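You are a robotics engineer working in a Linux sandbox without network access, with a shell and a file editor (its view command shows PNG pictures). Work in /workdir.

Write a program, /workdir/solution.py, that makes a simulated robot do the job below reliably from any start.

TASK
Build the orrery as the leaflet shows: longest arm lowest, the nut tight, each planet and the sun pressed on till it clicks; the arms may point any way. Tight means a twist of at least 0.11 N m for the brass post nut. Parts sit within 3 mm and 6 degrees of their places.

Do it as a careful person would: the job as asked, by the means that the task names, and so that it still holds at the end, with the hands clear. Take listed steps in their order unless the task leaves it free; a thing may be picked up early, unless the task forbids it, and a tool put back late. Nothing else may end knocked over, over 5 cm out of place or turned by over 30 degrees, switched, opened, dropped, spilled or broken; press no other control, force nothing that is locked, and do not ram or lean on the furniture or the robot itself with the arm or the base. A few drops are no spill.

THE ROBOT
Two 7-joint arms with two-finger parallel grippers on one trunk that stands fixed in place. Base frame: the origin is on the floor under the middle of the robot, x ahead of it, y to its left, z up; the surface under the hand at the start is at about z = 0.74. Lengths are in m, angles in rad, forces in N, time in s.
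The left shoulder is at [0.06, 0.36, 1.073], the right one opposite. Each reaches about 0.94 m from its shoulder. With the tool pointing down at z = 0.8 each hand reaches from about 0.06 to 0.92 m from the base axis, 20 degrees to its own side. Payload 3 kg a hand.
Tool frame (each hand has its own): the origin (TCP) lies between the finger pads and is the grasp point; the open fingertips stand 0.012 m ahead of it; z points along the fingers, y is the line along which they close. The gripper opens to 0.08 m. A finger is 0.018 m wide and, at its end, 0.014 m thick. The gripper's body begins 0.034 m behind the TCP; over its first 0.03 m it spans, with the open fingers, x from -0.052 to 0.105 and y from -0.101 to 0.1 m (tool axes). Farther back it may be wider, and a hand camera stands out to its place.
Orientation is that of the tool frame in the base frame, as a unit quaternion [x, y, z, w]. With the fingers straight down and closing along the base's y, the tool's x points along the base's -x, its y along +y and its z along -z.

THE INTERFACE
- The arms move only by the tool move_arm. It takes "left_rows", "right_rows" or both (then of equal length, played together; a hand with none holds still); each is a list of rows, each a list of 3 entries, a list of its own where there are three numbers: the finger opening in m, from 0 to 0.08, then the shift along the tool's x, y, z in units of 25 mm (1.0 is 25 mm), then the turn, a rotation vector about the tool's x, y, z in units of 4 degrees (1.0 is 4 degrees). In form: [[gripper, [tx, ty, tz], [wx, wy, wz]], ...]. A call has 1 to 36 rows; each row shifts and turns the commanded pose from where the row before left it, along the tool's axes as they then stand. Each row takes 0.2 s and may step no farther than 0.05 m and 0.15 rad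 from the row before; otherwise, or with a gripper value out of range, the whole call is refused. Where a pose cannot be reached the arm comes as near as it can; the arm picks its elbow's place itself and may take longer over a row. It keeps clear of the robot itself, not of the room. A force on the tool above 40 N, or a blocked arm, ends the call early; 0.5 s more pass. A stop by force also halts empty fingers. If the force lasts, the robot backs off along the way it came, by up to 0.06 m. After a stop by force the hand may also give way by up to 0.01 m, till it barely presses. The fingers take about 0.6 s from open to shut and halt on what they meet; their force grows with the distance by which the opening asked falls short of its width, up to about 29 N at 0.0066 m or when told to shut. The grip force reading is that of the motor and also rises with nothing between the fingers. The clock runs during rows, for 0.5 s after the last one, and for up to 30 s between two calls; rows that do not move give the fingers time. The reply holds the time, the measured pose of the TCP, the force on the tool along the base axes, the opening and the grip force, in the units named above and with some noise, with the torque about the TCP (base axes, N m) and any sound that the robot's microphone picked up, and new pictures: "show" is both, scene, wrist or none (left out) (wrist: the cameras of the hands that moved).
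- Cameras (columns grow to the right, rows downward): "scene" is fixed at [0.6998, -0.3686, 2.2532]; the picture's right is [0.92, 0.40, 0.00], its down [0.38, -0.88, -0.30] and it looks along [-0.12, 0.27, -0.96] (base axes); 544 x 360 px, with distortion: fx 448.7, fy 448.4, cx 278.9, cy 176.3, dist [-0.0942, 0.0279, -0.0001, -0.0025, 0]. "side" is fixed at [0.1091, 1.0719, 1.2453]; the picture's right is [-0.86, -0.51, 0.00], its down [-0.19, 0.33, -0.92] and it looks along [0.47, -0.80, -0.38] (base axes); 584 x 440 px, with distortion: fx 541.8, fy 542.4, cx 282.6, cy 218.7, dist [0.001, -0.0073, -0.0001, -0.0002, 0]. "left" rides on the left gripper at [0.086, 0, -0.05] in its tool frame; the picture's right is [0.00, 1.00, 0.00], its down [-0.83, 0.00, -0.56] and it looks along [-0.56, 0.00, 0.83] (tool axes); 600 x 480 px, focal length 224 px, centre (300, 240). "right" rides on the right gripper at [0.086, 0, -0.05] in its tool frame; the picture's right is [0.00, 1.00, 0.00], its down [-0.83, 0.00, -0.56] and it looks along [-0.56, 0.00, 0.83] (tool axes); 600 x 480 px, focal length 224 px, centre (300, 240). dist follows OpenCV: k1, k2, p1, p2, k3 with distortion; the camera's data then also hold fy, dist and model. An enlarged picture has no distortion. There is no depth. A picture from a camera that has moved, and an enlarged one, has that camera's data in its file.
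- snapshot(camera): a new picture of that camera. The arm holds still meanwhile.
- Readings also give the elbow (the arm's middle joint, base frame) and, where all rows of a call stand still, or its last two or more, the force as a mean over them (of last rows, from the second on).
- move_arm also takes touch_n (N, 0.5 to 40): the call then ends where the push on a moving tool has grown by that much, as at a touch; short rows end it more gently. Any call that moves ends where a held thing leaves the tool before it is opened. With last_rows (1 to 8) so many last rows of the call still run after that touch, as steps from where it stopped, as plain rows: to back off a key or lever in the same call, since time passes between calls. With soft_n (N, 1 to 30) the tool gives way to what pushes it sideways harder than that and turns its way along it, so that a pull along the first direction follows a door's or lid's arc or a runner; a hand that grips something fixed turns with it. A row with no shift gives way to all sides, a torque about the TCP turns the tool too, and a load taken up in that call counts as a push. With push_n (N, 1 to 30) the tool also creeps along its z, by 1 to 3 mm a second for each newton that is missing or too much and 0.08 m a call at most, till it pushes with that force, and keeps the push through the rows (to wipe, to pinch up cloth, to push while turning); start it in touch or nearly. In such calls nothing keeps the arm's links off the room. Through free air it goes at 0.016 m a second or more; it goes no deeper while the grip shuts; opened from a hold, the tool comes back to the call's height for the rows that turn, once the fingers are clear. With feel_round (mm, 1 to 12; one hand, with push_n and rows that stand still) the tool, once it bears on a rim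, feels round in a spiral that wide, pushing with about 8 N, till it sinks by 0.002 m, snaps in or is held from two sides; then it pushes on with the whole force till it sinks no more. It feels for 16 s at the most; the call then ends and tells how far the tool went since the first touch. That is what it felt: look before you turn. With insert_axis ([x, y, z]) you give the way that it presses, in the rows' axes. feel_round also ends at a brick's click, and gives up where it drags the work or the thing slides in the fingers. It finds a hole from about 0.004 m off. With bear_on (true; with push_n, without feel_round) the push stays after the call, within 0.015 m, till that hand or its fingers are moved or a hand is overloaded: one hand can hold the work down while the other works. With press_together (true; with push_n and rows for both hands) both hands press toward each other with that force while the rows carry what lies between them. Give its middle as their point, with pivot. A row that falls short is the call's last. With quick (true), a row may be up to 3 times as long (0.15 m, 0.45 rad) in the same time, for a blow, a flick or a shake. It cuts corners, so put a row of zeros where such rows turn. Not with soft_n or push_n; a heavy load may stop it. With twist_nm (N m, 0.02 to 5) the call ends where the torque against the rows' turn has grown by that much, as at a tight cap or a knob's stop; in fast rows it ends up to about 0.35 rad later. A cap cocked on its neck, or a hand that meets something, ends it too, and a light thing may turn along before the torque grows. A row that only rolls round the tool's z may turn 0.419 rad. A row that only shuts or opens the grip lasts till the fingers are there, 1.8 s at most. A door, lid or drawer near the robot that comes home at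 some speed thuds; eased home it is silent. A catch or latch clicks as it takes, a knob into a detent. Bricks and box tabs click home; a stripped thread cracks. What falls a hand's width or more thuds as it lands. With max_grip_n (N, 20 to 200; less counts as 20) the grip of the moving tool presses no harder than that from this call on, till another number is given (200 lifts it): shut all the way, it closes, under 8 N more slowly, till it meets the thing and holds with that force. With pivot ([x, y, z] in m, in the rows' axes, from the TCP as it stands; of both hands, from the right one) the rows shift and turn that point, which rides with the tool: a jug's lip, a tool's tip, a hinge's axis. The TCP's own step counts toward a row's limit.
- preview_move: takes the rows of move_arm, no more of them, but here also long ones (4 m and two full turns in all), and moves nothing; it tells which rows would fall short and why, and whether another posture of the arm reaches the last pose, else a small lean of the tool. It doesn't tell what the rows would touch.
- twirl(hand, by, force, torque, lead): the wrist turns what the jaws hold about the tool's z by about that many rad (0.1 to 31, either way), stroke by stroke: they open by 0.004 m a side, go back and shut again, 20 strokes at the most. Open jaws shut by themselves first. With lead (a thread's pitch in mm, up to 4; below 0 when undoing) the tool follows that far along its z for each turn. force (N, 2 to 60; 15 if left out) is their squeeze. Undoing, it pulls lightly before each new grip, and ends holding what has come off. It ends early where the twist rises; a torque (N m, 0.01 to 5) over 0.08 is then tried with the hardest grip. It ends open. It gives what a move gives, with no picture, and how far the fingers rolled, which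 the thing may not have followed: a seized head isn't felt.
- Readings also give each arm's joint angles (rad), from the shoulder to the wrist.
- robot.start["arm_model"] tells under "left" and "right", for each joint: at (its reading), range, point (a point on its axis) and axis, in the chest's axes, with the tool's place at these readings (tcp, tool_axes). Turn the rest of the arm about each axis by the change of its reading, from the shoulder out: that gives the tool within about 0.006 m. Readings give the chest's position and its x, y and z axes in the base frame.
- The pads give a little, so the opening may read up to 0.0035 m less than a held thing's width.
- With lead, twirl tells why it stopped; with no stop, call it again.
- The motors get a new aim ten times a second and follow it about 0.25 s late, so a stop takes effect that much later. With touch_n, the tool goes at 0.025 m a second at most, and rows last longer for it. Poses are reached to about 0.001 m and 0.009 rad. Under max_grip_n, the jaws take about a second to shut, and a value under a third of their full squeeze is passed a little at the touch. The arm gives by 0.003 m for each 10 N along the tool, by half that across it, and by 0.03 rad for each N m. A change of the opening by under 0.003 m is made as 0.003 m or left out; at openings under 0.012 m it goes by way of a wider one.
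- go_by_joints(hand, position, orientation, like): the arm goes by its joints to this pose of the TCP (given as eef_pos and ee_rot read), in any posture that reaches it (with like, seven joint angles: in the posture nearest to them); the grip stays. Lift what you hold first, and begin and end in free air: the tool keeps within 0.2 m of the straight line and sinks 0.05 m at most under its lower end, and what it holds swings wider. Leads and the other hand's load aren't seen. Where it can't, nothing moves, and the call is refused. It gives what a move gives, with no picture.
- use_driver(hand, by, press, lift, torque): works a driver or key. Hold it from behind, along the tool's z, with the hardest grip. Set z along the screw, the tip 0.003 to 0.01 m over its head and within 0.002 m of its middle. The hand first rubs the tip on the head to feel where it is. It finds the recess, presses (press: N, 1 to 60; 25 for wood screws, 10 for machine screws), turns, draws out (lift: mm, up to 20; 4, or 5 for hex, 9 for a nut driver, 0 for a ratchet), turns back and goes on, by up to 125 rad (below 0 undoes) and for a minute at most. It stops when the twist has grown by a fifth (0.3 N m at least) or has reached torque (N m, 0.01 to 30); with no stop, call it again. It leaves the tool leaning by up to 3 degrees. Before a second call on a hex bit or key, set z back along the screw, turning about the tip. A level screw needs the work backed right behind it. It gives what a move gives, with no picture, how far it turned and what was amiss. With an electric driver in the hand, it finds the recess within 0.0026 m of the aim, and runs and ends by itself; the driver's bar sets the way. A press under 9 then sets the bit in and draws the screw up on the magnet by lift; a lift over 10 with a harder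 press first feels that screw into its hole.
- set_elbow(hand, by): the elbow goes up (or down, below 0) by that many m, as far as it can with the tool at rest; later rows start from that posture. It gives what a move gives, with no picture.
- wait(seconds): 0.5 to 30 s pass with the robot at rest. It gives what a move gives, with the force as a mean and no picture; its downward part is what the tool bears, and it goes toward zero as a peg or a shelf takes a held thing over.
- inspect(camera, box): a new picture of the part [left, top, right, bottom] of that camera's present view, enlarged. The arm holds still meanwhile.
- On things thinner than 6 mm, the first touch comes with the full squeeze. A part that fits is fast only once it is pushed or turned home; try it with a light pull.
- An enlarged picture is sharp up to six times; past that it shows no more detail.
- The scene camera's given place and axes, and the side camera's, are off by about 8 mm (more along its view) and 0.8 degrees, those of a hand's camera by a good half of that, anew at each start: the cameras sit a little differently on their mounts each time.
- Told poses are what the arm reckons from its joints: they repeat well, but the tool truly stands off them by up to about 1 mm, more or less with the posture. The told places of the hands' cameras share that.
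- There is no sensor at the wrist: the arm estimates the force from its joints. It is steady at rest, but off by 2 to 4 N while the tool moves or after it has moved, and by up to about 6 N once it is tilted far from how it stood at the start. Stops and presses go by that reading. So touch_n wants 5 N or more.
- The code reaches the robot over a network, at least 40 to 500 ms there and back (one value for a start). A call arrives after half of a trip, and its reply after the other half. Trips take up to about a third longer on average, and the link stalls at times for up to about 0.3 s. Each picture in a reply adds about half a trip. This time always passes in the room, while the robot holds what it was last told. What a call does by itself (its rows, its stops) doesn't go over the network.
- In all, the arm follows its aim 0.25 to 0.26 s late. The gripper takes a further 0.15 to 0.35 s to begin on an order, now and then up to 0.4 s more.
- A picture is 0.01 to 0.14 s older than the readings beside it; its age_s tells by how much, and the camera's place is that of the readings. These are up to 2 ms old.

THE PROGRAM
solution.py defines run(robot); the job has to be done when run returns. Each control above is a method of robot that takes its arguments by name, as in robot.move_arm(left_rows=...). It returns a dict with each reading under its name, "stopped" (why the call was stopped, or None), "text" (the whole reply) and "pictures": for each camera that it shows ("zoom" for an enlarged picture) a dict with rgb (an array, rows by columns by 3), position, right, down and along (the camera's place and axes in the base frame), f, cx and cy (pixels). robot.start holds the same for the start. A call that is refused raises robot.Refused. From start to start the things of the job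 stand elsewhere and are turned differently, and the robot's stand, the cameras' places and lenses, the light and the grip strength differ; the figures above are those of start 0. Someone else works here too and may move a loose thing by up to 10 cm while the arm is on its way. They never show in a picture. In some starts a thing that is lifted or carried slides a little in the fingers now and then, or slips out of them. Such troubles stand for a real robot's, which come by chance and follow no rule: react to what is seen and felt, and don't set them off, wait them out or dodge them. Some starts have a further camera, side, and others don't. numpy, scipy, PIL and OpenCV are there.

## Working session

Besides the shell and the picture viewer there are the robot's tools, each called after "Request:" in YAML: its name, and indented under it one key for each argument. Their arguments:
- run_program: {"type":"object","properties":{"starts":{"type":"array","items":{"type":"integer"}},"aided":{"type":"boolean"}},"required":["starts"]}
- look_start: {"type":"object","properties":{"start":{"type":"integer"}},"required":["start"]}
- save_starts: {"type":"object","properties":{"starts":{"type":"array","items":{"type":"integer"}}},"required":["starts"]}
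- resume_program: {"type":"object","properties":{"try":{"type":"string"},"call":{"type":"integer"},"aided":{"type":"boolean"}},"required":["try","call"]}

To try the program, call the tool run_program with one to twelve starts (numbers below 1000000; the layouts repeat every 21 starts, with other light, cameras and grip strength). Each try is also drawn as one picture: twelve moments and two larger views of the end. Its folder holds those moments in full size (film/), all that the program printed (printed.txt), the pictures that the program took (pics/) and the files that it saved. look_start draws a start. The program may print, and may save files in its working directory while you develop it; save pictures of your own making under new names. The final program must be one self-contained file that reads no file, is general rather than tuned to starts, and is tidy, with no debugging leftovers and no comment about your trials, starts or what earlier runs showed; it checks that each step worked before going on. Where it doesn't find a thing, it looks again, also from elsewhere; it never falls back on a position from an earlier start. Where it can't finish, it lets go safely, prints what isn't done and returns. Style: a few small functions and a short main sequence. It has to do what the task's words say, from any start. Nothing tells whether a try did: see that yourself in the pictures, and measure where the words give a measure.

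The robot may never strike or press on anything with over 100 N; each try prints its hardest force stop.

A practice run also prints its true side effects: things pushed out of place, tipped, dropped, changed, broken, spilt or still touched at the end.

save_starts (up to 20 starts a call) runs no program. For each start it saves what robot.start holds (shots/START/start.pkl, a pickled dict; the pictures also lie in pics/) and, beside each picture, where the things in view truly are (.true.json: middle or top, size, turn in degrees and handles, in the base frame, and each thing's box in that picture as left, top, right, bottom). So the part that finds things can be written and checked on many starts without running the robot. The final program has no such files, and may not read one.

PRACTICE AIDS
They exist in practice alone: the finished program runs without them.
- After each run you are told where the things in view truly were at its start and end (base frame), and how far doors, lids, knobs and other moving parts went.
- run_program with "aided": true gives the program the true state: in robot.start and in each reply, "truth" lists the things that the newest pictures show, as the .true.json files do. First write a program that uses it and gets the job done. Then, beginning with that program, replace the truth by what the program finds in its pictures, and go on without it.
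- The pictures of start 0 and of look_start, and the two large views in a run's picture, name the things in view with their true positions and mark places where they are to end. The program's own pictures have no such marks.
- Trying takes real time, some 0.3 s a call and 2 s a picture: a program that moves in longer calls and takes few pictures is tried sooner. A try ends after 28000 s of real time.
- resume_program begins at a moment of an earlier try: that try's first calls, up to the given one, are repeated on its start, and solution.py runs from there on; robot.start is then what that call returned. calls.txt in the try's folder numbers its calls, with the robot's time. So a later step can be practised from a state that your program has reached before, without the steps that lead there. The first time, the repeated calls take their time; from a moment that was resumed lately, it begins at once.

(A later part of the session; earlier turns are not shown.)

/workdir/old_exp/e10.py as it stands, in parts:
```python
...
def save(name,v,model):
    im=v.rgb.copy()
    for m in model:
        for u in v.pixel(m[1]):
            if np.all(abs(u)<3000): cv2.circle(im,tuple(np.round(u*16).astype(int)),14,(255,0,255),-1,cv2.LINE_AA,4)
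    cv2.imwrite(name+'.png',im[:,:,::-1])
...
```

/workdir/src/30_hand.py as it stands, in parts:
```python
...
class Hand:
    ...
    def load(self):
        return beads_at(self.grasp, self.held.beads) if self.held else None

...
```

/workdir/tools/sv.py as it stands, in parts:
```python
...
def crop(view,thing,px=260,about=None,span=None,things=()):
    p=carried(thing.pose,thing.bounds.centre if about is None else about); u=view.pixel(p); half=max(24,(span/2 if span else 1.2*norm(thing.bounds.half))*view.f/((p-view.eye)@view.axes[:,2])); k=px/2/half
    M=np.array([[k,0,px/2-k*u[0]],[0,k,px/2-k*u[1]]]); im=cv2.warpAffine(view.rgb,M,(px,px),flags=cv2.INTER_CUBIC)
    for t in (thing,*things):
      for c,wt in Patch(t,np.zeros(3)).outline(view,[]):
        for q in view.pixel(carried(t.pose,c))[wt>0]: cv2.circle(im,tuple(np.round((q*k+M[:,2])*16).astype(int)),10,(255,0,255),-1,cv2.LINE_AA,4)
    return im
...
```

Request:
run_program:
  starts: [168,169,170,171,172,173,174,175,176,177,178,179]

```text
start 168: the program ran to its end; ended at 2558 s after 1461 calls; force stops 0; side effects: none; picture: runs/068_start168/film.png
truly, at the start (base frame, m): orrery stand middle [0.478, 0.077, 0.811], turned -23.0 degrees; blue neptune arm middle [0.48, 0.342, 0.808], turned 0.0 degrees; teal uranus arm middle [0.468, -0.102, 0.802], turned 0.0 degrees; yellow saturn arm middle [0.71, 0.603, 0.787], turned -2.0 degrees; brown jupiter arm middle [0.575, -0.152, 0.789], turned 180.0 degrees; red mars arm middle [0.357, 0.478, 0.787], turned -40.0 degrees; green earth arm middle [0.324, -0.009, 0.772], turned 99.0 degrees; white venus arm middle [0.522, 0.252, 0.767], turned -135.0 degrees; grey mercury arm middle [0.534, -0.315, 0.771], turned -87.0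 degrees; cream planet ring middle [0.623, -0.272, 0.76], turned -90.0 degrees; blue neptune ball middle [0.706, -0.306, 0.748], turned -32.0 degrees; teal uranus ball middle [0.429, 0.276, 0.749], turned -105.0 degrees; yellow saturn ball middle [0.334, -0.271, 0.758], turned 147.0 degrees; brown jupiter ball middle [0.718, 0.487, 0.753], turned -49.0 degrees; red mars ball middle [0.536, -0.401, 0.746], turned -143.0 degrees; green earth ball middle [0.395, 0.402, 0.756], turned 90.0 degrees
truly, at the end (base frame, m): orrery stand middle [0.478, 0.077, 0.811], turned -23.0 degrees; blue neptune arm middle [0.368, 0.085, 0.834], turned 176.0 degrees; teal uranus arm middle [0.39, 0.036, 0.84], turned -155.0 degrees; yellow saturn arm middle [0.406, 0.111, 0.846], turned 154.0 degrees; brown jupiter arm middle [0.428, 0.044, 0.851], turned -146.0 degrees; red mars arm middle [0.436, 0.095, 0.862], turned 155.0 degrees; green earth arm middle [0.445, 0.061, 0.866], turned -154.0 degrees; white venus arm middle [0.501, 0.069, 0.874], turned -16.0 degrees; grey mercury arm middle [0.461, 0.08, 0.879], turned 167.0 degrees; cream planet ring middle [0.326, 0.148, 0.905], turned 1.0 degrees; blue neptune ball middle [0.251, 0.093, 0.897], turned -39.0 degrees; teal uranus ball middle [0.294, -0.009, 0.898], turned 40.0 degrees; yellow saturn ball middle [0.326, 0.148, 0.899], turned 77.0 degrees; brown jupiter ball middle [0.371, 0.008, 0.902], turned 65.0 degrees; red mars ball middle [0.387, 0.117, 0.904], turned -58.0 degrees; green earth ball middle [0.405, 0.042, 0.903], turned 49.0 degrees
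Trying again: the saturn arm cannot be lined up.
Trying again: the jupiter has turned too far in the fingers.
The orrery is built.

start 169: the program ran to its end; ended at 2871 s after 1514 calls; force stops 0; side effects: none; picture: runs/068_start169/film.png
truly, at the start (base frame, m): orrery stand middle [0.602, 0.115, 0.811], turned 12.0 degrees; blue neptune arm middle [0.58, 0.342, 0.808], turned 0.0 degrees; teal uranus arm middle [0.568, -0.102, 0.802], turned 0.0 degrees; yellow saturn arm middle [0.655, 0.392, 0.796], turned 180.0 degrees; brown jupiter arm middle [0.909, -0.241, 0.78], turned -89.0 degrees; red mars arm middle [0.518, 0.442, 0.787], turned 0.0 degrees; green earth arm middle [0.608, -0.152, 0.781], turned -14.0 degrees; white venus arm middle [0.644, 0.282, 0.767], turned 163.0 degrees; grey mercury arm middle [0.45, -0.195, 0.771], turned -141.0 degrees; cream planet ring middle [0.723, -0.272, 0.76], turned -90.0 degrees; blue neptune ball middle [0.471, -0.346, 0.748], turned -21.0 degrees; teal uranus ball middle [0.574, 0.282, 0.749], turned -3.0 degrees; yellow saturn ball middle [0.537, -0.03, 0.758], turned 61.0 degrees; brown jupiter ball middle [0.525, 0.258, 0.753], turned -17.0 degrees; red mars ball middle [0.776, -0.012, 0.746], turned -163.0 degrees; green earth ball middle [0.49, 0.227, 0.747], turned 124.0 degrees
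truly, at the end (base frame, m): orrery stand middle [0.602, 0.115, 0.811], turned 12.0 degrees; blue neptune arm middle [0.497, 0.146, 0.835], turned 163.0 degrees; teal uranus arm middle [0.511, 0.082, 0.84], turned -159.0 degrees; yellow saturn arm middle [0.537, 0.161, 0.846], turned 144.0 degrees; brown jupiter arm middle [0.546, 0.095, 0.851], turned -160.0 degrees; red mars arm middle [0.564, 0.141, 0.862], turned 145.0 degrees; green earth arm middle [0.567, 0.105, 0.866], turned -164.0 degrees; white venus arm middle [0.626, 0.109, 0.874], turned -15.0 degrees; grey mercury arm middle [0.588, 0.125, 0.879], turned 144.0 degrees; cream planet ring middle [0.464, 0.212, 0.905], turned -83.0 degrees; blue neptune ball middle [0.383, 0.178, 0.897], turned -50.0 degrees; teal uranus ball middle [0.411, 0.046, 0.897], turned 61.0 degrees; yellow saturn ball middle [0.464, 0.211, 0.899], turned 177.0 degrees; brown jupiter ball middle [0.483, 0.072, 0.902], turned 70.0 degrees; red mars ball middle [0.519, 0.171, 0.904], turned -69.0 degrees; green earth ball middle [0.524, 0.093, 0.904], turned -139.0 degrees
Trying again: the neptune has turned too far in the fingers.
Trying again: the fingers did not get the saturn.
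The orrery is built.

start 170: the program ran to its end; ended at 3065 s after 1618 calls; force stops 0; side effects: none; picture: runs/068_start170/film.png
truly, at the start (base frame, m): orrery stand middle [0.561, 0.159, 0.811], turned 59.0 degrees; blue neptune arm middle [0.58, 0.342, 0.808], turned 0.0 degrees; teal uranus arm middle [0.559, -0.074, 0.802], turned 0.0 degrees; yellow saturn arm middle [0.815, 0.366, 0.793], turned -1.0 degrees; brown jupiter arm middle [0.73, -0.162, 0.789], turned 14.0 degrees; red mars arm middle [0.512, 0.647, 0.778], turned 128.0 degrees; green earth arm middle [0.53, -0.384, 0.772], turned -101.0 degrees; white venus arm middle [0.642, 0.598, 0.771], turned 115.0 degrees; grey mercury arm middle [0.623, -0.288, 0.771], turned 76.0 degrees; cream planet ring middle [0.713, -0.245, 0.76], turned -90.0 degrees; blue neptune ball middle [0.407, -0.216, 0.748], turned 177.0 degrees; teal uranus ball middle [0.477, 0.384, 0.758], turned -147.0 degrees; yellow saturn ball middle [0.472, 0.018, 0.758], turned -51.0 degrees; brown jupiter ball middle [0.721, 0.295, 0.753], turned 176.0 degrees; red mars ball middle [0.463, -0.274, 0.755], turned -121.0 degrees; green earth ball middle [0.804, 0.558, 0.747], turned -105.0 degrees
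truly, at the end (base frame, m): orrery stand middle [0.561, 0.159, 0.811], turned 59.0 degrees; blue neptune arm middle [0.452, 0.155, 0.835], turned -178.0 degrees; teal uranus arm middle [0.474, 0.116, 0.841], turned -153.0 degrees; yellow saturn arm middle [0.495, 0.204, 0.846], turned 146.0 degrees; brown jupiter arm middle [0.509, 0.132, 0.851], turned -152.0 degrees; red mars arm middle [0.523, 0.184, 0.862], turned 146.0 degrees; green earth arm middle [0.532, 0.138, 0.866], turned -143.0 degrees; white venus arm middle [0.585, 0.155, 0.874], turned -9.0 degrees; grey mercury arm middle [0.547, 0.167, 0.879], turned 149.0 degrees; cream planet ring middle [0.421, 0.253, 0.905], turned 56.0 degrees; blue neptune ball middle [0.334, 0.151, 0.897], turned -45.0 degrees; teal uranus ball middle [0.38, 0.069, 0.898], turned 58.0 degrees; yellow saturn ball middle [0.422, 0.253, 0.899], turned 103.0 degrees; brown jupiter ball middle [0.448, 0.102, 0.903], turned 142.0 degrees; red mars ball middle [0.477, 0.213, 0.903], turned -67.0 degrees; green earth ball middle [0.496, 0.112, 0.904], turned -61.0 degrees
Trying again: the sun did not click.
Trying again: the right hand finds no clear way to [0.381 0.262 0.856].
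The orrery is built.

start 171: the program ran to its end; ended at 2599 s after 1496 calls; force stops 0; side effects: none; picture: runs/068_start171/film.png
truly, at the start (base frame, m): orrery stand middle [0.555, 0.048, 0.811], turned -176.0 degrees; blue neptune arm middle [0.53, 0.292, 0.808], turned 0.0 degrees; teal uranus arm middle [0.518, -0.152, 0.802], turned 0.0 degrees; yellow saturn arm middle [0.595, 0.198, 0.787], turned 162.0 degrees; brown jupiter arm middle [0.467, -0.44, 0.78], turned 175.0 degrees; red mars arm middle [0.365, 0.512, 0.778], turned 93.0 degrees; green earth arm middle [0.458, -0.252, 0.781], turned 0.0 degrees; white venus arm middle [0.685, 0.548, 0.772], turned 108.0 degrees; grey mercury arm middle [0.836, -0.307, 0.762], turned 70.0 degrees; cream planet ring middle [0.673, -0.322, 0.76], turned -90.0 degrees; blue neptune ball middle [0.675, -0.236, 0.757], turned -55.0 degrees; teal uranus ball middle [0.417, 0.184, 0.749], turned -148.0 degrees; yellow saturn ball middle [0.678, -0.071, 0.758], turned -127.0 degrees; brown jupiter ball middle [0.583, 0.453, 0.762], turned 66.0 degrees; red mars ball middle [0.449, -0.203, 0.755], turned 7.0 degrees; green earth ball middle [0.377, 0.308, 0.747], turned 14.0 degrees
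truly, at the end (base frame, m): orrery stand middle [0.558, 0.047, 0.811], turned -177.0 degrees; blue neptune arm middle [0.452, 0.021, 0.834], turned -166.0 degrees; teal uranus arm middle [0.473, 0.0, 0.84], turned -151.0 degrees; yellow saturn arm middle [0.482, 0.07, 0.846], turned 163.0 degrees; brown jupiter arm middle [0.51, 0.013, 0.851], turned -144.0 degrees; red mars arm middle [0.515, 0.064, 0.861], turned 158.0 degrees; green earth arm middle [0.526, 0.03, 0.866], turned -150.0 degrees; white venus arm middle [0.583, 0.045, 0.875], turned -5.0 degrees; grey mercury arm middle [0.542, 0.052, 0.879], turned 164.0 degrees; cream planet ring middle [0.397, 0.095, 0.906], turned -93.0 degrees; blue neptune ball middle [0.337, -0.008, 0.897], turned 128.0 degrees; teal uranus ball middle [0.381, -0.051, 0.898], turned 46.0 degrees; yellow saturn ball middle [0.398, 0.095, 0.9], turned -105.0 degrees; brown jupiter ball middle [0.455, -0.027, 0.901], turned 168.0 degrees; red mars ball middle [0.465, 0.084, 0.903], turned 25.0 degrees; green earth ball middle [0.487, 0.008, 0.904], turned 60.0 degrees
Trying again: the earth arm cannot be made out in the fingers.
Trying again: the venus arm has left the fingers.
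Trying again: the fingers did not get the mercury arm.
Trying again: the fingers did not get the saturn arm.
The orrery is built.

start 172: the program ran to its end; ended at 2569 s after 1507 calls; force stops 0; side effects: none; picture: runs/068_start172/film.png
truly, at the start (base frame, m): orrery stand middle [0.608, 0.002, 0.811], turned -127.0 degrees; blue neptune arm middle [0.62, 0.248, 0.808], turned 0.0 degrees; teal uranus arm middle [0.592, -0.212, 0.802], turned 5.0 degrees; yellow saturn arm middle [0.68, 0.555, 0.787], turned -179.0 degrees; brown jupiter arm middle [0.702, -0.253, 0.789], turned -175.0 degrees; red mars arm middle [0.557, 0.347, 0.787], turned 0.0 degrees; green earth arm middle [0.557, -0.301, 0.781], turned 109.0 degrees; white venus arm middle [0.708, 0.15, 0.767], turned -164.0 degrees; grey mercury arm middle [0.726, -0.52, 0.762], turned 7.0 degrees; cream planet ring middle [0.76, -0.369, 0.76], turned -85.0 degrees; blue neptune ball middle [0.844, -0.456, 0.748], turned -55.0 degrees; teal uranus ball middle [0.525, 0.524, 0.748], turned 7.0 degrees; yellow saturn ball middle [0.75, -0.082, 0.758], turned -105.0 degrees; brown jupiter ball middle [0.461, 0.146, 0.753], turned 108.0 degrees; red mars ball middle [0.613, -0.14, 0.746], turned -10.0 degrees; green earth ball middle [0.589, 0.451, 0.756], turned 151.0 degrees
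truly, at the end (base frame, m): orrery stand middle [0.608, 0.002, 0.811], turned -127.0 degrees; blue neptune arm middle [0.498, -0.01, 0.835], turned -174.0 degrees; teal uranus arm middle [0.526, -0.052, 0.84], turned -146.0 degrees; yellow saturn arm middle [0.532, 0.026, 0.846], turned 162.0 degrees; brown jupiter arm middle [0.559, -0.032, 0.851], turned -145.0 degrees; red mars arm middle [0.563, 0.015, 0.861], turned 163.0 degrees; green earth arm middle [0.573, -0.01, 0.866], turned -161.0 degrees; white venus arm middle [0.631, -0.006, 0.874], turned -17.0 degrees; grey mercury arm middle [0.593, 0.01, 0.879], turned 151.0 degrees; cream planet ring middle [0.448, 0.053, 0.905], turned -88.0 degrees; blue neptune ball middle [0.381, -0.023, 0.897], turned -21.0 degrees; teal uranus ball middle [0.438, -0.111, 0.898], turned -166.0 degrees; yellow saturn ball middle [0.448, 0.053, 0.899], turned -48.0 degrees; brown jupiter ball middle [0.503, -0.07, 0.902], turned 175.0 degrees; red mars ball middle [0.511, 0.03, 0.903], turned -50.0 degrees; green earth ball middle [0.531, -0.024, 0.904], turned 109.0 degrees
Trying again: the earth arm cannot be made out in the fingers.
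Trying again: the earth arm cannot be made out in the fingers.
The orrery is built.

start 173: the program ran to its end; ended at 3876 s after 1821 calls; force stops 0; side effects: none; picture: runs/068_start173/film.png
truly, at the start (base frame, m): orrery stand middle [0.618, 0.076, 0.811], turned 88.0 degrees; blue neptune arm middle [0.63, 0.292, 0.808], turned 0.0 degrees; teal uranus arm middle [0.618, -0.152, 0.802], turned 0.0 degrees; yellow saturn arm middle [0.68, 0.577, 0.792], turned 123.0 degrees; brown jupiter arm middle [0.713, -0.432, 0.78], turned -15.0 degrees; red mars arm middle [0.548, 0.191, 0.778], turned -172.0 degrees; green earth arm middle [0.507, -0.221, 0.781], turned -38.0 degrees; white venus arm middle [0.845, 0.447, 0.767], turned 103.0 degrees; grey mercury arm middle [0.644, -0.08, 0.762], turned -77.0 degrees; cream planet ring middle [0.773, -0.322, 0.76], turned -90.0 degrees; blue neptune ball middle [0.783, -0.088, 0.748], turned -32.0 degrees; teal uranus ball middle [0.639, 0.193, 0.749], turned 174.0 degrees; yellow saturn ball middle [0.494, -0.086, 0.758], turned 18.0 degrees; brown jupiter ball middle [0.796, 0.549, 0.753], turned 155.0 degrees; red mars ball middle [0.759, -0.219, 0.755], turned -49.0 degrees; green earth ball middle [0.761, 0.244, 0.747], turned -107.0 degrees
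truly, at the end (base frame, m): orrery stand middle [0.618, 0.076, 0.811], turned 88.0 degrees; blue neptune arm middle [0.509, 0.068, 0.835], turned -176.0 degrees; teal uranus arm middle [0.533, 0.029, 0.84], turned -151.0 degrees; yellow saturn arm middle [0.547, 0.111, 0.846], turned 153.0 degrees; brown jupiter arm middle [0.566, 0.047, 0.85], turned -151.0 degrees; red mars arm middle [0.577, 0.096, 0.862], turned 153.0 degrees; green earth arm middle [0.585, 0.061, 0.866], turned -155.0 degrees; white venus arm middle [0.643, 0.074, 0.874], turned -4.0 degrees; grey mercury arm middle [0.603, 0.083, 0.879], turned 152.0 degrees; cream planet ring middle [0.467, 0.149, 0.906], turned -1.0 degrees; blue neptune ball middle [0.391, 0.059, 0.896], turned -40.0 degrees; teal uranus ball middle [0.44, -0.022, 0.898], turned 53.0 degrees; yellow saturn ball middle [0.468, 0.149, 0.9], turned 35.0 degrees; brown jupiter ball middle [0.506, 0.016, 0.901], turned 62.0 degrees; red mars ball middle [0.529, 0.12, 0.903], turned -63.0 degrees; green earth ball middle [0.544, 0.043, 0.903], turned -122.0 degrees
Trying again: the venus arm has left the fingers.
Trying again: the fingers did not get the venus.
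Trying again: the fingers did not get the venus.
Trying again: the fingers did not get the venus.
Trying again: the fingers did not get the venus.
Trying again: the fingers did not get the venus.
Trying again: the fingers did not get the venus.
Trying again: the fingers did not get the venus.
Trying again: the fingers did not get the venus.
Trying again: the fingers did not get the venus.
Trying again: the fingers did not get the venus.
Trying again: the venus did not click.
Trying again: the jupiter did not click.
The orrery is built.

start 174: the program ran to its end; ended at 2438 s after 1432 calls; force stops 0; side effects: none; picture: runs/068_start174/film.png
truly, at the start (base frame, m): orrery stand middle [0.503, 0.124, 0.811], turned -31.0 degrees; blue neptune arm middle [0.48, 0.342, 0.808], turned 0.0 degrees; teal uranus arm middle [0.468, -0.102, 0.802], turned 0.0 degrees; yellow saturn arm middle [0.641, 0.553, 0.796], turned 79.0 degrees; brown jupiter arm middle [0.575, -0.152, 0.789], turned 180.0 degrees; red mars arm middle [0.464, 0.545, 0.787], turned 94.0 degrees; green earth arm middle [0.54, -0.022, 0.772], turned 170.0 degrees; white venus arm middle [0.517, 0.268, 0.767], turned -1.0 degrees; grey mercury arm middle [0.349, -0.323, 0.771], turned -170.0 degrees; cream planet ring middle [0.623, -0.272, 0.76], turned -90.0 degrees; blue neptune ball middle [0.561, -0.254, 0.757], turned 25.0 degrees; teal uranus ball middle [0.673, 0.401, 0.749], turned 100.0 degrees; yellow saturn ball middle [0.491, -0.384, 0.758], turned 160.0 degrees; brown jupiter ball middle [0.395, 0.518, 0.762], turned -118.0 degrees; red mars ball middle [0.442, -0.398, 0.746], turned 45.0 degrees; green earth ball middle [0.435, 0.383, 0.756], turned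 175.0 degrees
truly, at the end (base frame, m): orrery stand middle [0.503, 0.124, 0.811], turned -31.0 degrees; blue neptune arm middle [0.394, 0.125, 0.835], turned 180.0 degrees; teal uranus arm middle [0.415, 0.084, 0.841], turned -155.0 degrees; yellow saturn arm middle [0.437, 0.168, 0.846], turned 146.0 degrees; brown jupiter arm middle [0.447, 0.105, 0.851], turned -161.0 degrees; red mars arm middle [0.464, 0.149, 0.861], turned 147.0 degrees; green earth arm middle [0.468, 0.114, 0.866], turned -162.0 degrees; white venus arm middle [0.527, 0.12, 0.874], turned -10.0 degrees; grey mercury arm middle [0.489, 0.133, 0.879], turned 146.0 degrees; cream planet ring middle [0.362, 0.216, 0.905], turned -21.0 degrees; blue neptune ball middle [0.276, 0.125, 0.897], turned -48.0 degrees; teal uranus ball middle [0.319, 0.04, 0.899], turned -72.0 degrees; yellow saturn ball middle [0.363, 0.216, 0.899], turned 36.0 degrees; brown jupiter ball middle [0.383, 0.084, 0.901], turned 51.0 degrees; red mars ball middle [0.419, 0.178, 0.903], turned -158.0 degrees; green earth ball middle [0.426, 0.101, 0.904], turned 41.0 degrees
The orrery is built.

start 175: the program ran to its end; ended at 3138 s after 1576 calls; force stops 0; side effects: none; picture: runs/068_start175/film.png
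truly, at the start (base frame, m): orrery stand middle [0.714, 0.038, 0.811], turned -87.0 degrees; blue neptune arm middle [0.68, 0.242, 0.808], turned 0.0 degrees; teal uranus arm middle [0.668, -0.202, 0.802], turned 0.0 degrees; yellow saturn arm middle [0.755, 0.292, 0.796], turned 180.0 degrees; brown jupiter arm middle [0.684, -0.521, 0.78], turned -26.0 degrees; red mars arm middle [0.606, 0.165, 0.778], turned -2.0 degrees; green earth arm middle [0.746, -0.119, 0.772], turned 106.0 degrees; white venus arm middle [0.551, 0.533, 0.767], turned 62.0 degrees; grey mercury arm middle [0.759, -0.291, 0.771], turned 23.0 degrees; cream planet ring middle [0.823, -0.372, 0.76], turned -90.0 degrees; blue neptune ball middle [0.689, -0.418, 0.757], turned 5.0 degrees; teal uranus ball middle [0.577, 0.104, 0.749], turned -161.0 degrees; yellow saturn ball middle [0.611, -0.104, 0.758], turned 155.0 degrees; brown jupiter ball middle [0.633, 0.397, 0.765], turned 56.0 degrees; red mars ball middle [0.925, -0.393, 0.746], turned 47.0 degrees; green earth ball middle [0.842, 0.086, 0.747], turned 89.0 degrees
truly, at the end (base frame, m): orrery stand middle [0.714, 0.038, 0.811], turned -87.0 degrees; blue neptune arm middle [0.605, 0.033, 0.835], turned -178.0 degrees; teal uranus arm middle [0.628, -0.008, 0.84], turned -152.0 degrees; yellow saturn arm middle [0.641, 0.069, 0.846], turned 157.0 degrees; brown jupiter arm middle [0.663, 0.008, 0.851], turned -149.0 degrees; red mars arm middle [0.671, 0.055, 0.861], turned 157.0 degrees; green earth arm middle [0.682, 0.021, 0.866], turned -151.0 degrees; white venus arm middle [0.739, 0.039, 0.874], turned 2.0 degrees; grey mercury arm middle [0.699, 0.045, 0.879], turned 156.0 degrees; cream planet ring middle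 [0.559, 0.103, 0.904], turned -9.0 degrees; blue neptune ball middle [0.487, 0.029, 0.896], turned -46.0 degrees; teal uranus ball middle [0.535, -0.057, 0.897], turned 158.0 degrees; yellow saturn ball middle [0.559, 0.103, 0.898], turned 41.0 degrees; brown jupiter ball middle [0.604, -0.026, 0.901], turned -174.0 degrees; red mars ball middle [0.621, 0.075, 0.903], turned -96.0 degrees; green earth ball middle [0.643, 0.0, 0.904], turned 107.0 degrees
Trying again: the uranus has left the fingers.
The orrery is built.

start 176: the program ran to its end; ended at 2477 s after 1428 calls; force stops 0; side effects: none; picture: runs/068_start176/film.png
truly, at the start (base frame, m): orrery stand middle [0.522, 0.121, 0.811], turned -94.0 degrees; blue neptune arm middle [0.526, 0.329, 0.808], turned 1.0 degrees; teal uranus arm middle [0.515, -0.088, 0.802], turned 0.0 degrees; yellow saturn arm middle [0.6, 0.38, 0.796], turned -179.0 degrees; brown jupiter arm middle [0.665, 0.083, 0.78], turned 73.0 degrees; red mars arm middle [0.461, 0.427, 0.787], turned 1.0 degrees; green earth arm middle [0.427, -0.015, 0.772], turned -169.0 degrees; white venus arm middle [0.72, 0.603, 0.767], turned 95.0 degrees; grey mercury arm middle [0.453, -0.363, 0.762], turned -9.0 degrees; cream planet ring middle [0.671, -0.257, 0.76], turned -90.0 degrees; blue neptune ball middle [0.462, -0.222, 0.757], turned -165.0 degrees; teal uranus ball middle [0.73, 0.368, 0.749], turned -115.0 degrees; yellow saturn ball middle [0.592, -0.363, 0.758], turned 152.0 degrees; brown jupiter ball middle [0.546, 0.509, 0.765], turned 62.0 degrees; red mars ball middle [0.678, -0.358, 0.746], turned 131.0 degrees; green earth ball middle [0.724, 0.466, 0.747], turned 98.0 degrees
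truly, at the end (base frame, m): orrery stand middle [0.521, 0.121, 0.811], turned -94.0 degrees; blue neptune arm middle [0.412, 0.124, 0.835], turned 178.0 degrees; teal uranus arm middle [0.433, 0.079, 0.84], turned -154.0 degrees; yellow saturn arm middle [0.452, 0.159, 0.846], turned 150.0 degrees; brown jupiter arm middle [0.474, 0.086, 0.851], turned -143.0 degrees; red mars arm middle [0.481, 0.142, 0.861], turned 151.0 degrees; green earth arm middle [0.488, 0.107, 0.866], turned -157.0 degrees; white venus arm middle [0.546, 0.12, 0.874], turned -3.0 degrees; grey mercury arm middle [0.507, 0.129, 0.879], turned 150.0 degrees; cream planet ring middle [0.374, 0.202, 0.905], turned -90.0 degrees; blue neptune ball middle [0.294, 0.128, 0.896], turned -42.0 degrees; teal uranus ball middle [0.338, 0.034, 0.898], turned -34.0 degrees; yellow saturn ball middle [0.375, 0.202, 0.899], turned 120.0 degrees; brown jupiter ball middle [0.42, 0.046, 0.902], turned 99.0 degrees; red mars ball middle [0.433, 0.167, 0.903], turned -61.0 degrees; green earth ball middle [0.446, 0.091, 0.904], turned -92.0 degrees
Trying again: the jupiter has turned too far in the fingers.
The orrery is built.

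start 177: the program ran to its end; ended at 2634 s after 1552 calls; force stops 0; side effects: none; picture: runs/068_start177/film.png
truly, at the start (base frame, m): orrery stand middle [0.537, 0.117, 0.811], turned -119.0 degrees; blue neptune arm middle [0.53, 0.342, 0.808], turned 0.0 degrees; teal uranus arm middle [0.518, -0.102, 0.802], turned 0.0 degrees; yellow saturn arm middle [0.605, 0.392, 0.796], turned 180.0 degrees; brown jupiter arm middle [0.625, -0.152, 0.789], turned 180.0 degrees; red mars arm middle [0.468, 0.442, 0.787], turned 0.0 degrees; green earth arm middle [0.46, -0.362, 0.772], turned 1.0 degrees; white venus arm middle [0.673, 0.184, 0.767], turned -88.0 degrees; grey mercury arm middle [0.79, -0.14, 0.762], turned -156.0 degrees; cream planet ring middle [0.673, -0.272, 0.76], turned -90.0 degrees; blue neptune ball middle [0.609, -0.049, 0.748], turned 59.0 degrees; teal uranus ball middle [0.61, 0.271, 0.749], turned 51.0 degrees; yellow saturn ball middle [0.467, -0.24, 0.767], turned 119.0 degrees; brown jupiter ball middle [0.688, 0.601, 0.753], turned 101.0 degrees; red mars ball middle [0.746, -0.292, 0.746], turned -134.0 degrees; green earth ball middle [0.416, 0.403, 0.756], turned -9.0 degrees
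truly, at the end (base frame, m): orrery stand middle [0.537, 0.117, 0.811], turned -119.0 degrees; blue neptune arm middle [0.427, 0.119, 0.835], turned 179.0 degrees; teal uranus arm middle [0.45, 0.072, 0.841], turned -152.0 degrees; yellow saturn arm middle [0.468, 0.157, 0.846], turned 149.0 degrees; brown jupiter arm middle [0.482, 0.092, 0.851], turned -155.0 degrees; red mars arm middle [0.497, 0.139, 0.862], turned 149.0 degrees; green earth arm middle [0.503, 0.104, 0.866], turned -159.0 degrees; white venus arm middle [0.561, 0.112, 0.874], turned -10.0 degrees; grey mercury arm middle [0.522, 0.125, 0.879], turned 148.0 degrees; cream planet ring middle [0.392, 0.202, 0.905], turned -88.0 degrees; blue neptune ball middle [0.309, 0.12, 0.897], turned 32.0 degrees; teal uranus ball middle [0.356, 0.024, 0.898], turned 63.0 degrees; yellow saturn ball middle [0.392, 0.202, 0.899], turned 111.0 degrees; brown jupiter ball middle [0.421, 0.065, 0.901], turned 57.0 degrees; red mars ball middle [0.45, 0.166, 0.903], turned -67.0 degrees; green earth ball middle [0.461, 0.089, 0.903], turned 50.0 degrees
Trying again: the mars arm cannot be made out in the fingers.
Trying again: the venus has left the fingers.
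Trying again: the venus cannot be lined up.
The orrery is built.

start 178: the program ran to its end; ended at 3155 s after 1722 calls; force stops 0; side effects: none; picture: runs/068_start178/film.png
truly, at the start (base frame, m): orrery stand middle [0.613, 0.018, 0.811], turned -87.0 degrees; blue neptune arm middle [0.63, 0.242, 0.808], turned 0.0 degrees; teal uranus arm middle [0.618, -0.202, 0.802], turned 0.0 degrees; yellow saturn arm middle [0.79, 0.553, 0.787], turned 164.0 degrees; brown jupiter arm middle [0.645, -0.121, 0.78], turned 167.0 degrees; red mars arm middle [0.523, 0.314, 0.787], turned 13.0 degrees; green earth arm middle [0.575, -0.413, 0.781], turned -25.0 degrees; white venus arm middle [0.586, 0.154, 0.767], turned 124.0 degrees; grey mercury arm middle [0.704, -0.313, 0.771], turned -172.0 degrees; cream planet ring middle [0.773, -0.372, 0.76], turned -90.0 degrees; blue neptune ball middle [0.491, -0.054, 0.748], turned 133.0 degrees; teal uranus ball middle [0.55, 0.371, 0.758], turned -87.0 degrees; yellow saturn ball middle [0.768, -0.198, 0.767], turned -80.0 degrees; brown jupiter ball middle [0.668, 0.174, 0.753], turned -3.0 degrees; red mars ball middle [0.497, -0.335, 0.755], turned 110.0 degrees; green earth ball middle [0.517, 0.205, 0.747], turned -137.0 degrees
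truly, at the end (base frame, m): orrery stand middle [0.613, 0.018, 0.811], turned -87.0 degrees; blue neptune arm middle [0.503, 0.018, 0.835], turned 180.0 degrees; teal uranus arm middle [0.528, -0.029, 0.84], turned -151.0 degrees; yellow saturn arm middle [0.539, 0.047, 0.846], turned 158.0 degrees; brown jupiter arm middle [0.562, -0.013, 0.85], turned -148.0 degrees; red mars arm middle [0.57, 0.035, 0.861], turned 158.0 degrees; green earth arm middle [0.581, 0.001, 0.866], turned -151.0 degrees; white venus arm middle [0.637, 0.019, 0.874], turned 3.0 degrees; grey mercury arm middle [0.597, 0.024, 0.879], turned 157.0 degrees; cream planet ring middle [0.456, 0.078, 0.906], turned 6.0 degrees; blue neptune ball middle [0.385, 0.017, 0.897], turned -37.0 degrees; teal uranus ball middle [0.435, -0.08, 0.898], turned -73.0 degrees; yellow saturn ball middle [0.457, 0.078, 0.9], turned -103.0 degrees; brown jupiter ball middle [0.504, -0.048, 0.9], turned 81.0 degrees; red mars ball middle [0.52, 0.055, 0.904], turned -53.0 degrees; green earth ball middle [0.542, -0.02, 0.904], turned -101.0 degrees
Trying again: the earth arm has left the fingers.
Trying again: the uranus has left the fingers.
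Trying again: the jupiter has left the fingers.
Trying again: the jupiter has left the fingers.
The orrery is built.

start 179: the program ran to its end; ended at 3653 s after 1788 calls; force stops 0; side effects: none; picture: runs/068_start179/film.png
truly, at the start (base frame, m): orrery stand middle [0.558, 0.11, 0.811], turned -88.0 degrees; blue neptune arm middle [0.53, 0.342, 0.808], turned 0.0 degrees; teal uranus arm middle [0.518, -0.102, 0.802], turned 0.0 degrees; yellow saturn arm middle [0.565, 0.235, 0.787], turned -172.0 degrees; brown jupiter arm middle [0.681, 0.004, 0.78], turned 94.0 degrees; red mars arm middle [0.425, 0.121, 0.778], turned -97.0 degrees; green earth arm middle [0.409, -0.164, 0.781], turned 23.0 degrees; white venus arm middle [0.581, 0.586, 0.772], turned 55.0 degrees; grey mercury arm middle [0.863, -0.168, 0.762], turned 18.0 degrees; cream planet ring middle [0.673, -0.272, 0.76], turned -90.0 degrees; blue neptune ball middle [0.603, -0.316, 0.759], turned 91.0 degrees; teal uranus ball middle [0.459, 0.493, 0.758], turned 143.0 degrees; yellow saturn ball middle [0.74, -0.319, 0.758], turned -3.0 degrees; brown jupiter ball middle [0.506, 0.594, 0.753], turned -49.0 degrees; red mars ball middle [0.675, -0.174, 0.755], turned -76.0 degrees; green earth ball middle [0.399, 0.223, 0.747], turned 89.0 degrees
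truly, at the end (base frame, m): orrery stand middle [0.53, 0.027, 0.811], turned -89.0 degrees; blue neptune arm middle [0.5, 0.132, 0.835], turned 106.0 degrees; teal uranus arm middle [0.433, 0.019, 0.841], turned -175.0 degrees; yellow saturn arm middle [0.467, 0.076, 0.846], turned 142.0 degrees; brown jupiter arm middle [0.474, 0.009, 0.852], turned -161.0 degrees; red mars arm middle [0.497, 0.06, 0.861], turned 134.0 degrees; green earth arm middle [0.494, 0.02, 0.866], turned -168.0 degrees; white venus arm middle [0.553, 0.02, 0.874], turned -16.0 degrees; grey mercury arm middle [0.517, 0.038, 0.879], turned 137.0 degrees; cream planet ring middle [0.461, -0.043, 0.742], turned -37.0 degrees; blue neptune ball middle [0.467, 0.246, 0.897], turned -120.0 degrees; teal uranus ball middle [0.328, 0.012, 0.9], turned -179.0 degrees; yellow saturn ball middle [0.397, 0.13, 0.899], turned -6.0 degrees; brown jupiter ball middle [0.409, -0.011, 0.902], turned -146.0 degrees; red mars ball middle [0.459, 0.098, 0.904], turned -76.0 degrees; green earth ball middle [0.451, 0.011, 0.904], turned -42.0 degrees
Trying again: the stand is not where it was.
Trying again: the sun did not click.
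Trying again: the jupiter has left the fingers.
Trying again: the ring has left the fingers.
Trying again: no hand gets at the ring.
Trying again: no hand gets at the ring.
Trying again: no hand gets at the ring.
Trying again: no hand gets at the ring.
Trying again: no hand gets at the ring.
Trying again: no hand gets at the ring.
Trying again: no hand gets at the ring.
Trying again: no hand gets at the ring.
Trying again: no hand gets at the ring.
Trying again: no hand gets at the ring.
Trying again: no hand gets at the ring.
Trying again: no hand gets at the ring.
Trying again: no hand gets at the ring.
Trying again: no hand gets at the ring.
Trying again: no hand gets at the ring.
Trying again: no hand gets at the ring.
Trying again: no hand gets at the ring.
Stopped: the ring would not go on. Not done: ring.
```

```bash
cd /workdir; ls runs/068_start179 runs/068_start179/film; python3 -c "
from PIL import Image
print(Image.open('runs/068_start179/film.png').size)"; ls runs/068_start179/pics | tail -5; head -c 1500 runs/068_start179/calls.txt
```

```text
runs/068_start179:
calls.txt
film
film.png
pics
printed.txt
solution.py

runs/068_start179/film:
00_0s.png
01_79s.png
02_163s.png
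03_352s.png
04_541s.png
05_928s.png
06_1146s.png
07_1662s.png
08_2043s.png
09_2789s.png
10_3277s.png
11_3653s.png
(1280, 1000)
994_zoom.png
998_zoom.json
998_zoom.png
999_zoom.json
999_zoom.png
1 2.4 s go_by_joints
2 4.0 s go_by_joints
3 6.1 s go_by_joints
4 6.3 s inspect
5 6.6 s inspect
6 9.4 s go_by_joints
7 11.2 s go_by_joints
8 11.5 s inspect
9 13.4 s go_by_joints
10 15.3 s go_by_joints
11 15.4 s inspect
12 17.1 s go_by_joints
13 17.3 s inspect
14 19.5 s go_by_joints
15 21.3 s go_by_joints
16 21.5 s inspect
17 24.0 s go_by_joints
18 24.2 s inspect
19 27.1 s go_by_joints
20 29.1 s go_by_joints
21 29.3 s inspect
22 31.8 s go_by_joints
23 32.0 s inspect
24 33.9 s go_by_joints
25 36.3 s go_by_joints
26 36.5 s inspect
27 38.5 s go_by_joints
28 40.2 s go_by_joints
29 42.2 s go_by_joints
30 44.7 s go_by_joints
31 44.9 s inspect
32 47.6 s go_by_joints
33 49.3 s go_by_joints
34 49.5 s inspect
35 51.7 s go_by_joints
36 53.6 s go_by_joints
37 55.6 s go_by_joints
38 57.5 s go_by_joints
39 59.5 s go_by_joints
40 61.4 s go_by_joints
41 61.6 s inspect
42 63.8 s go_by_joints
43 65.7 s go_by_joints
44 65.9 s inspect
45 79.4 s go_by_joints
46 81.4 s go_by_joints
47 84.2 s go_by_joints
48 86.2 s go_by_joints
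49 86.4 s inspect
50 88.2 s go_by_joints
51 89.7 s go_by_joints
52 89.9 s inspect
53 93.0 s go_by_joints
54 95.1 s go_by_joints
55 95.3 s inspect
56 97.2 s go_by_joints
57 97.4 s inspect
58 99.7 s go_by_joints
59 99.9 s inspect
60 101.8 s move_arm
61 101.9 s inspect
62 103.8 s move_arm
63 104.0 s inspect
64 106.2 s go_by_joints
65 108.0 s go_by_joints
66 109.9 s go_by_joints
67 112.8 s go_by_joints
68 114.8 s go_by_joints
69 115.0 s inspect
70 117.8 s go_by_joints
71 118.1 s i
```

View /workdir/runs/068_start179/film.png

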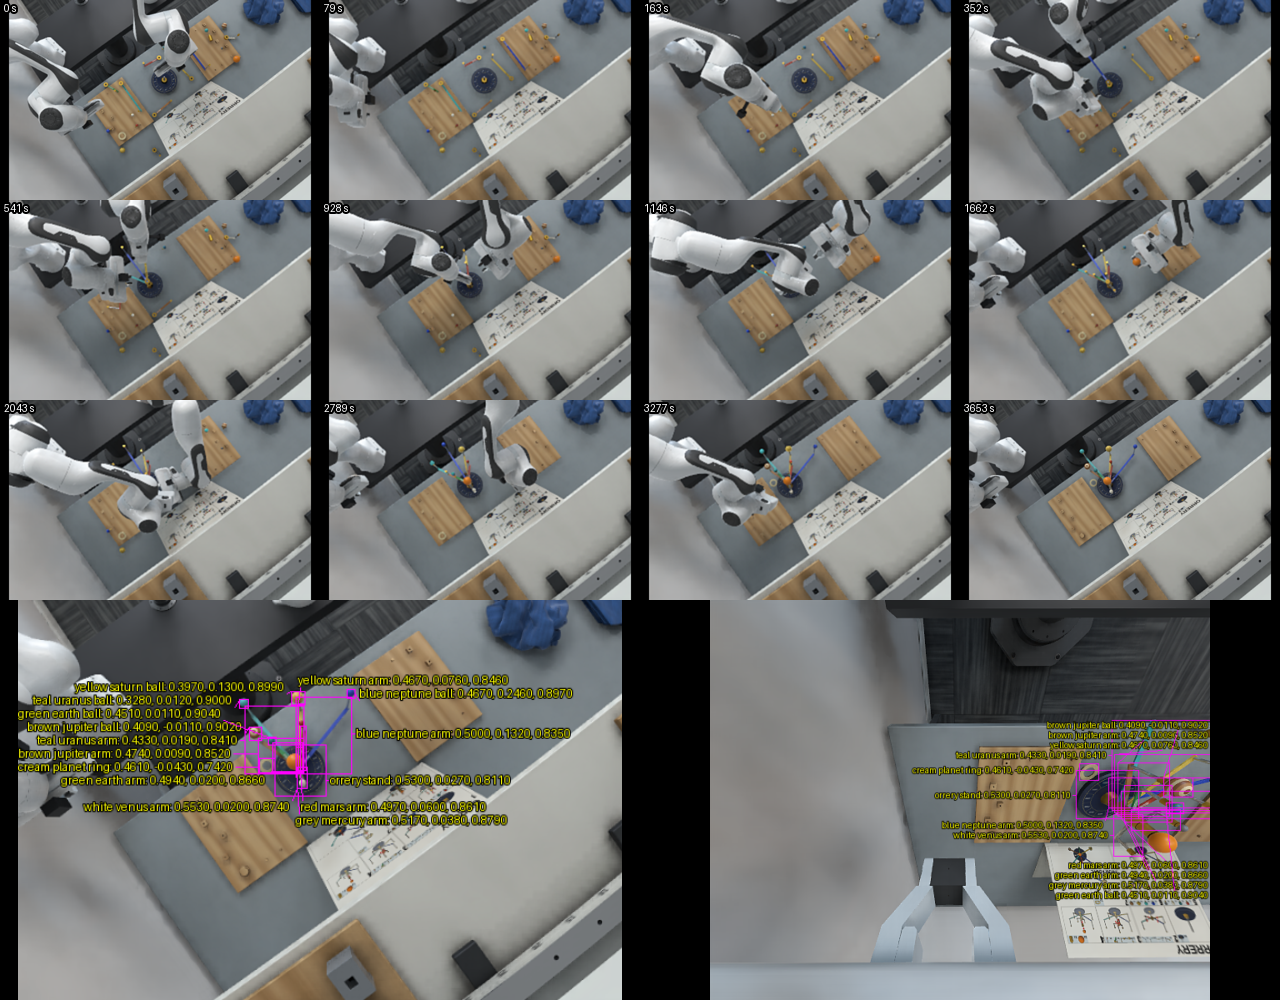

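```bash
cd /workdir; ls runs/068_start170/pics | sed 's/.*_//' | sort | uniq -c; cat runs/068_start170/pics/$(ls runs/068_start170/pics | grep json | sort -n | tail -1); python3 - <<'E'
from PIL import Image
import glob
print(Image.open(sorted(glob.glob('/workdir/runs/068_start170/film/*'))[-1]).size)
E
cat > /tmp/ends.py <<'E'
import glob,json,sys,numpy as np,re
from PIL import Image,ImageDraw
stands={168:(.478,.077),169:(.602,.115),170:(.561,.159),171:(.558,.047),172:(.608,.002),173:(.618,.076),174:(.503,.124),175:(.714,.038),176:(.521,.121),177:(.537,.117),178:(.613,.018),179:(.53,.027)}
tiles=[]
for s,(x,y) in stands.items():
    fs=sorted(glob.glob(f'/workdir/runs/068_start{s}/pics/*.json'),key=lambda f:int(f.split('/')[-1].split('_')[0]))
    for f in fs[::-1]:
        c=json.load(open(f)); im=Image.open(f[:-4]+'png')
        d=np.array([x,y,0.905])-c['position']; z=d@c['along']
        if z<0.05: continue
        u,v=c['cx']+c['f']*(d@c['right'])/z,c['cy']+c['f']*(d@c['down'])/z; r=c['f']*0.075/z
        if r*0.8<u<im.width-r*0.8 and r*0.6<v<im.height-r*0.6 and r>50:
            t=im.crop((int(u-1.3*r),int(v-1.3*r),int(u+1.3*r),int(v+1.3*r))).resize((400,400),Image.LANCZOS); ImageDraw.Draw(t).text((4,4),f"{s} {f.split('/')[-1]} of {fs[-1].split('/')[-1]}",fill='yellow'); tiles.append(t); break
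out=Image.new('RGB',(1600,1200))
for k,t in enumerate(tiles): out.paste(t,(k%4*400,k//4*400))
out.save('/workdir/view/ends68.png')
E
python3 /tmp/ends.py
```

```text
      1 left.json
      1 left.png
      1 right.json
      1 right.png
      1 scene.json
      1 scene.png
      1 side.json
      1 side.png
    363 zoom.json
    363 zoom.png
{"position": [0.4228, 0.4443, 1.0174], "right": [1.0, 0.0012, 0.0015], "down": [-0.0012, -0.2706, 0.9627], "along": [0.0016, -0.9627, -0.2706], "f": 817.8, "cx": 292.7, "cy": 435.7, "age_s": 0.054}(640, 400)
```

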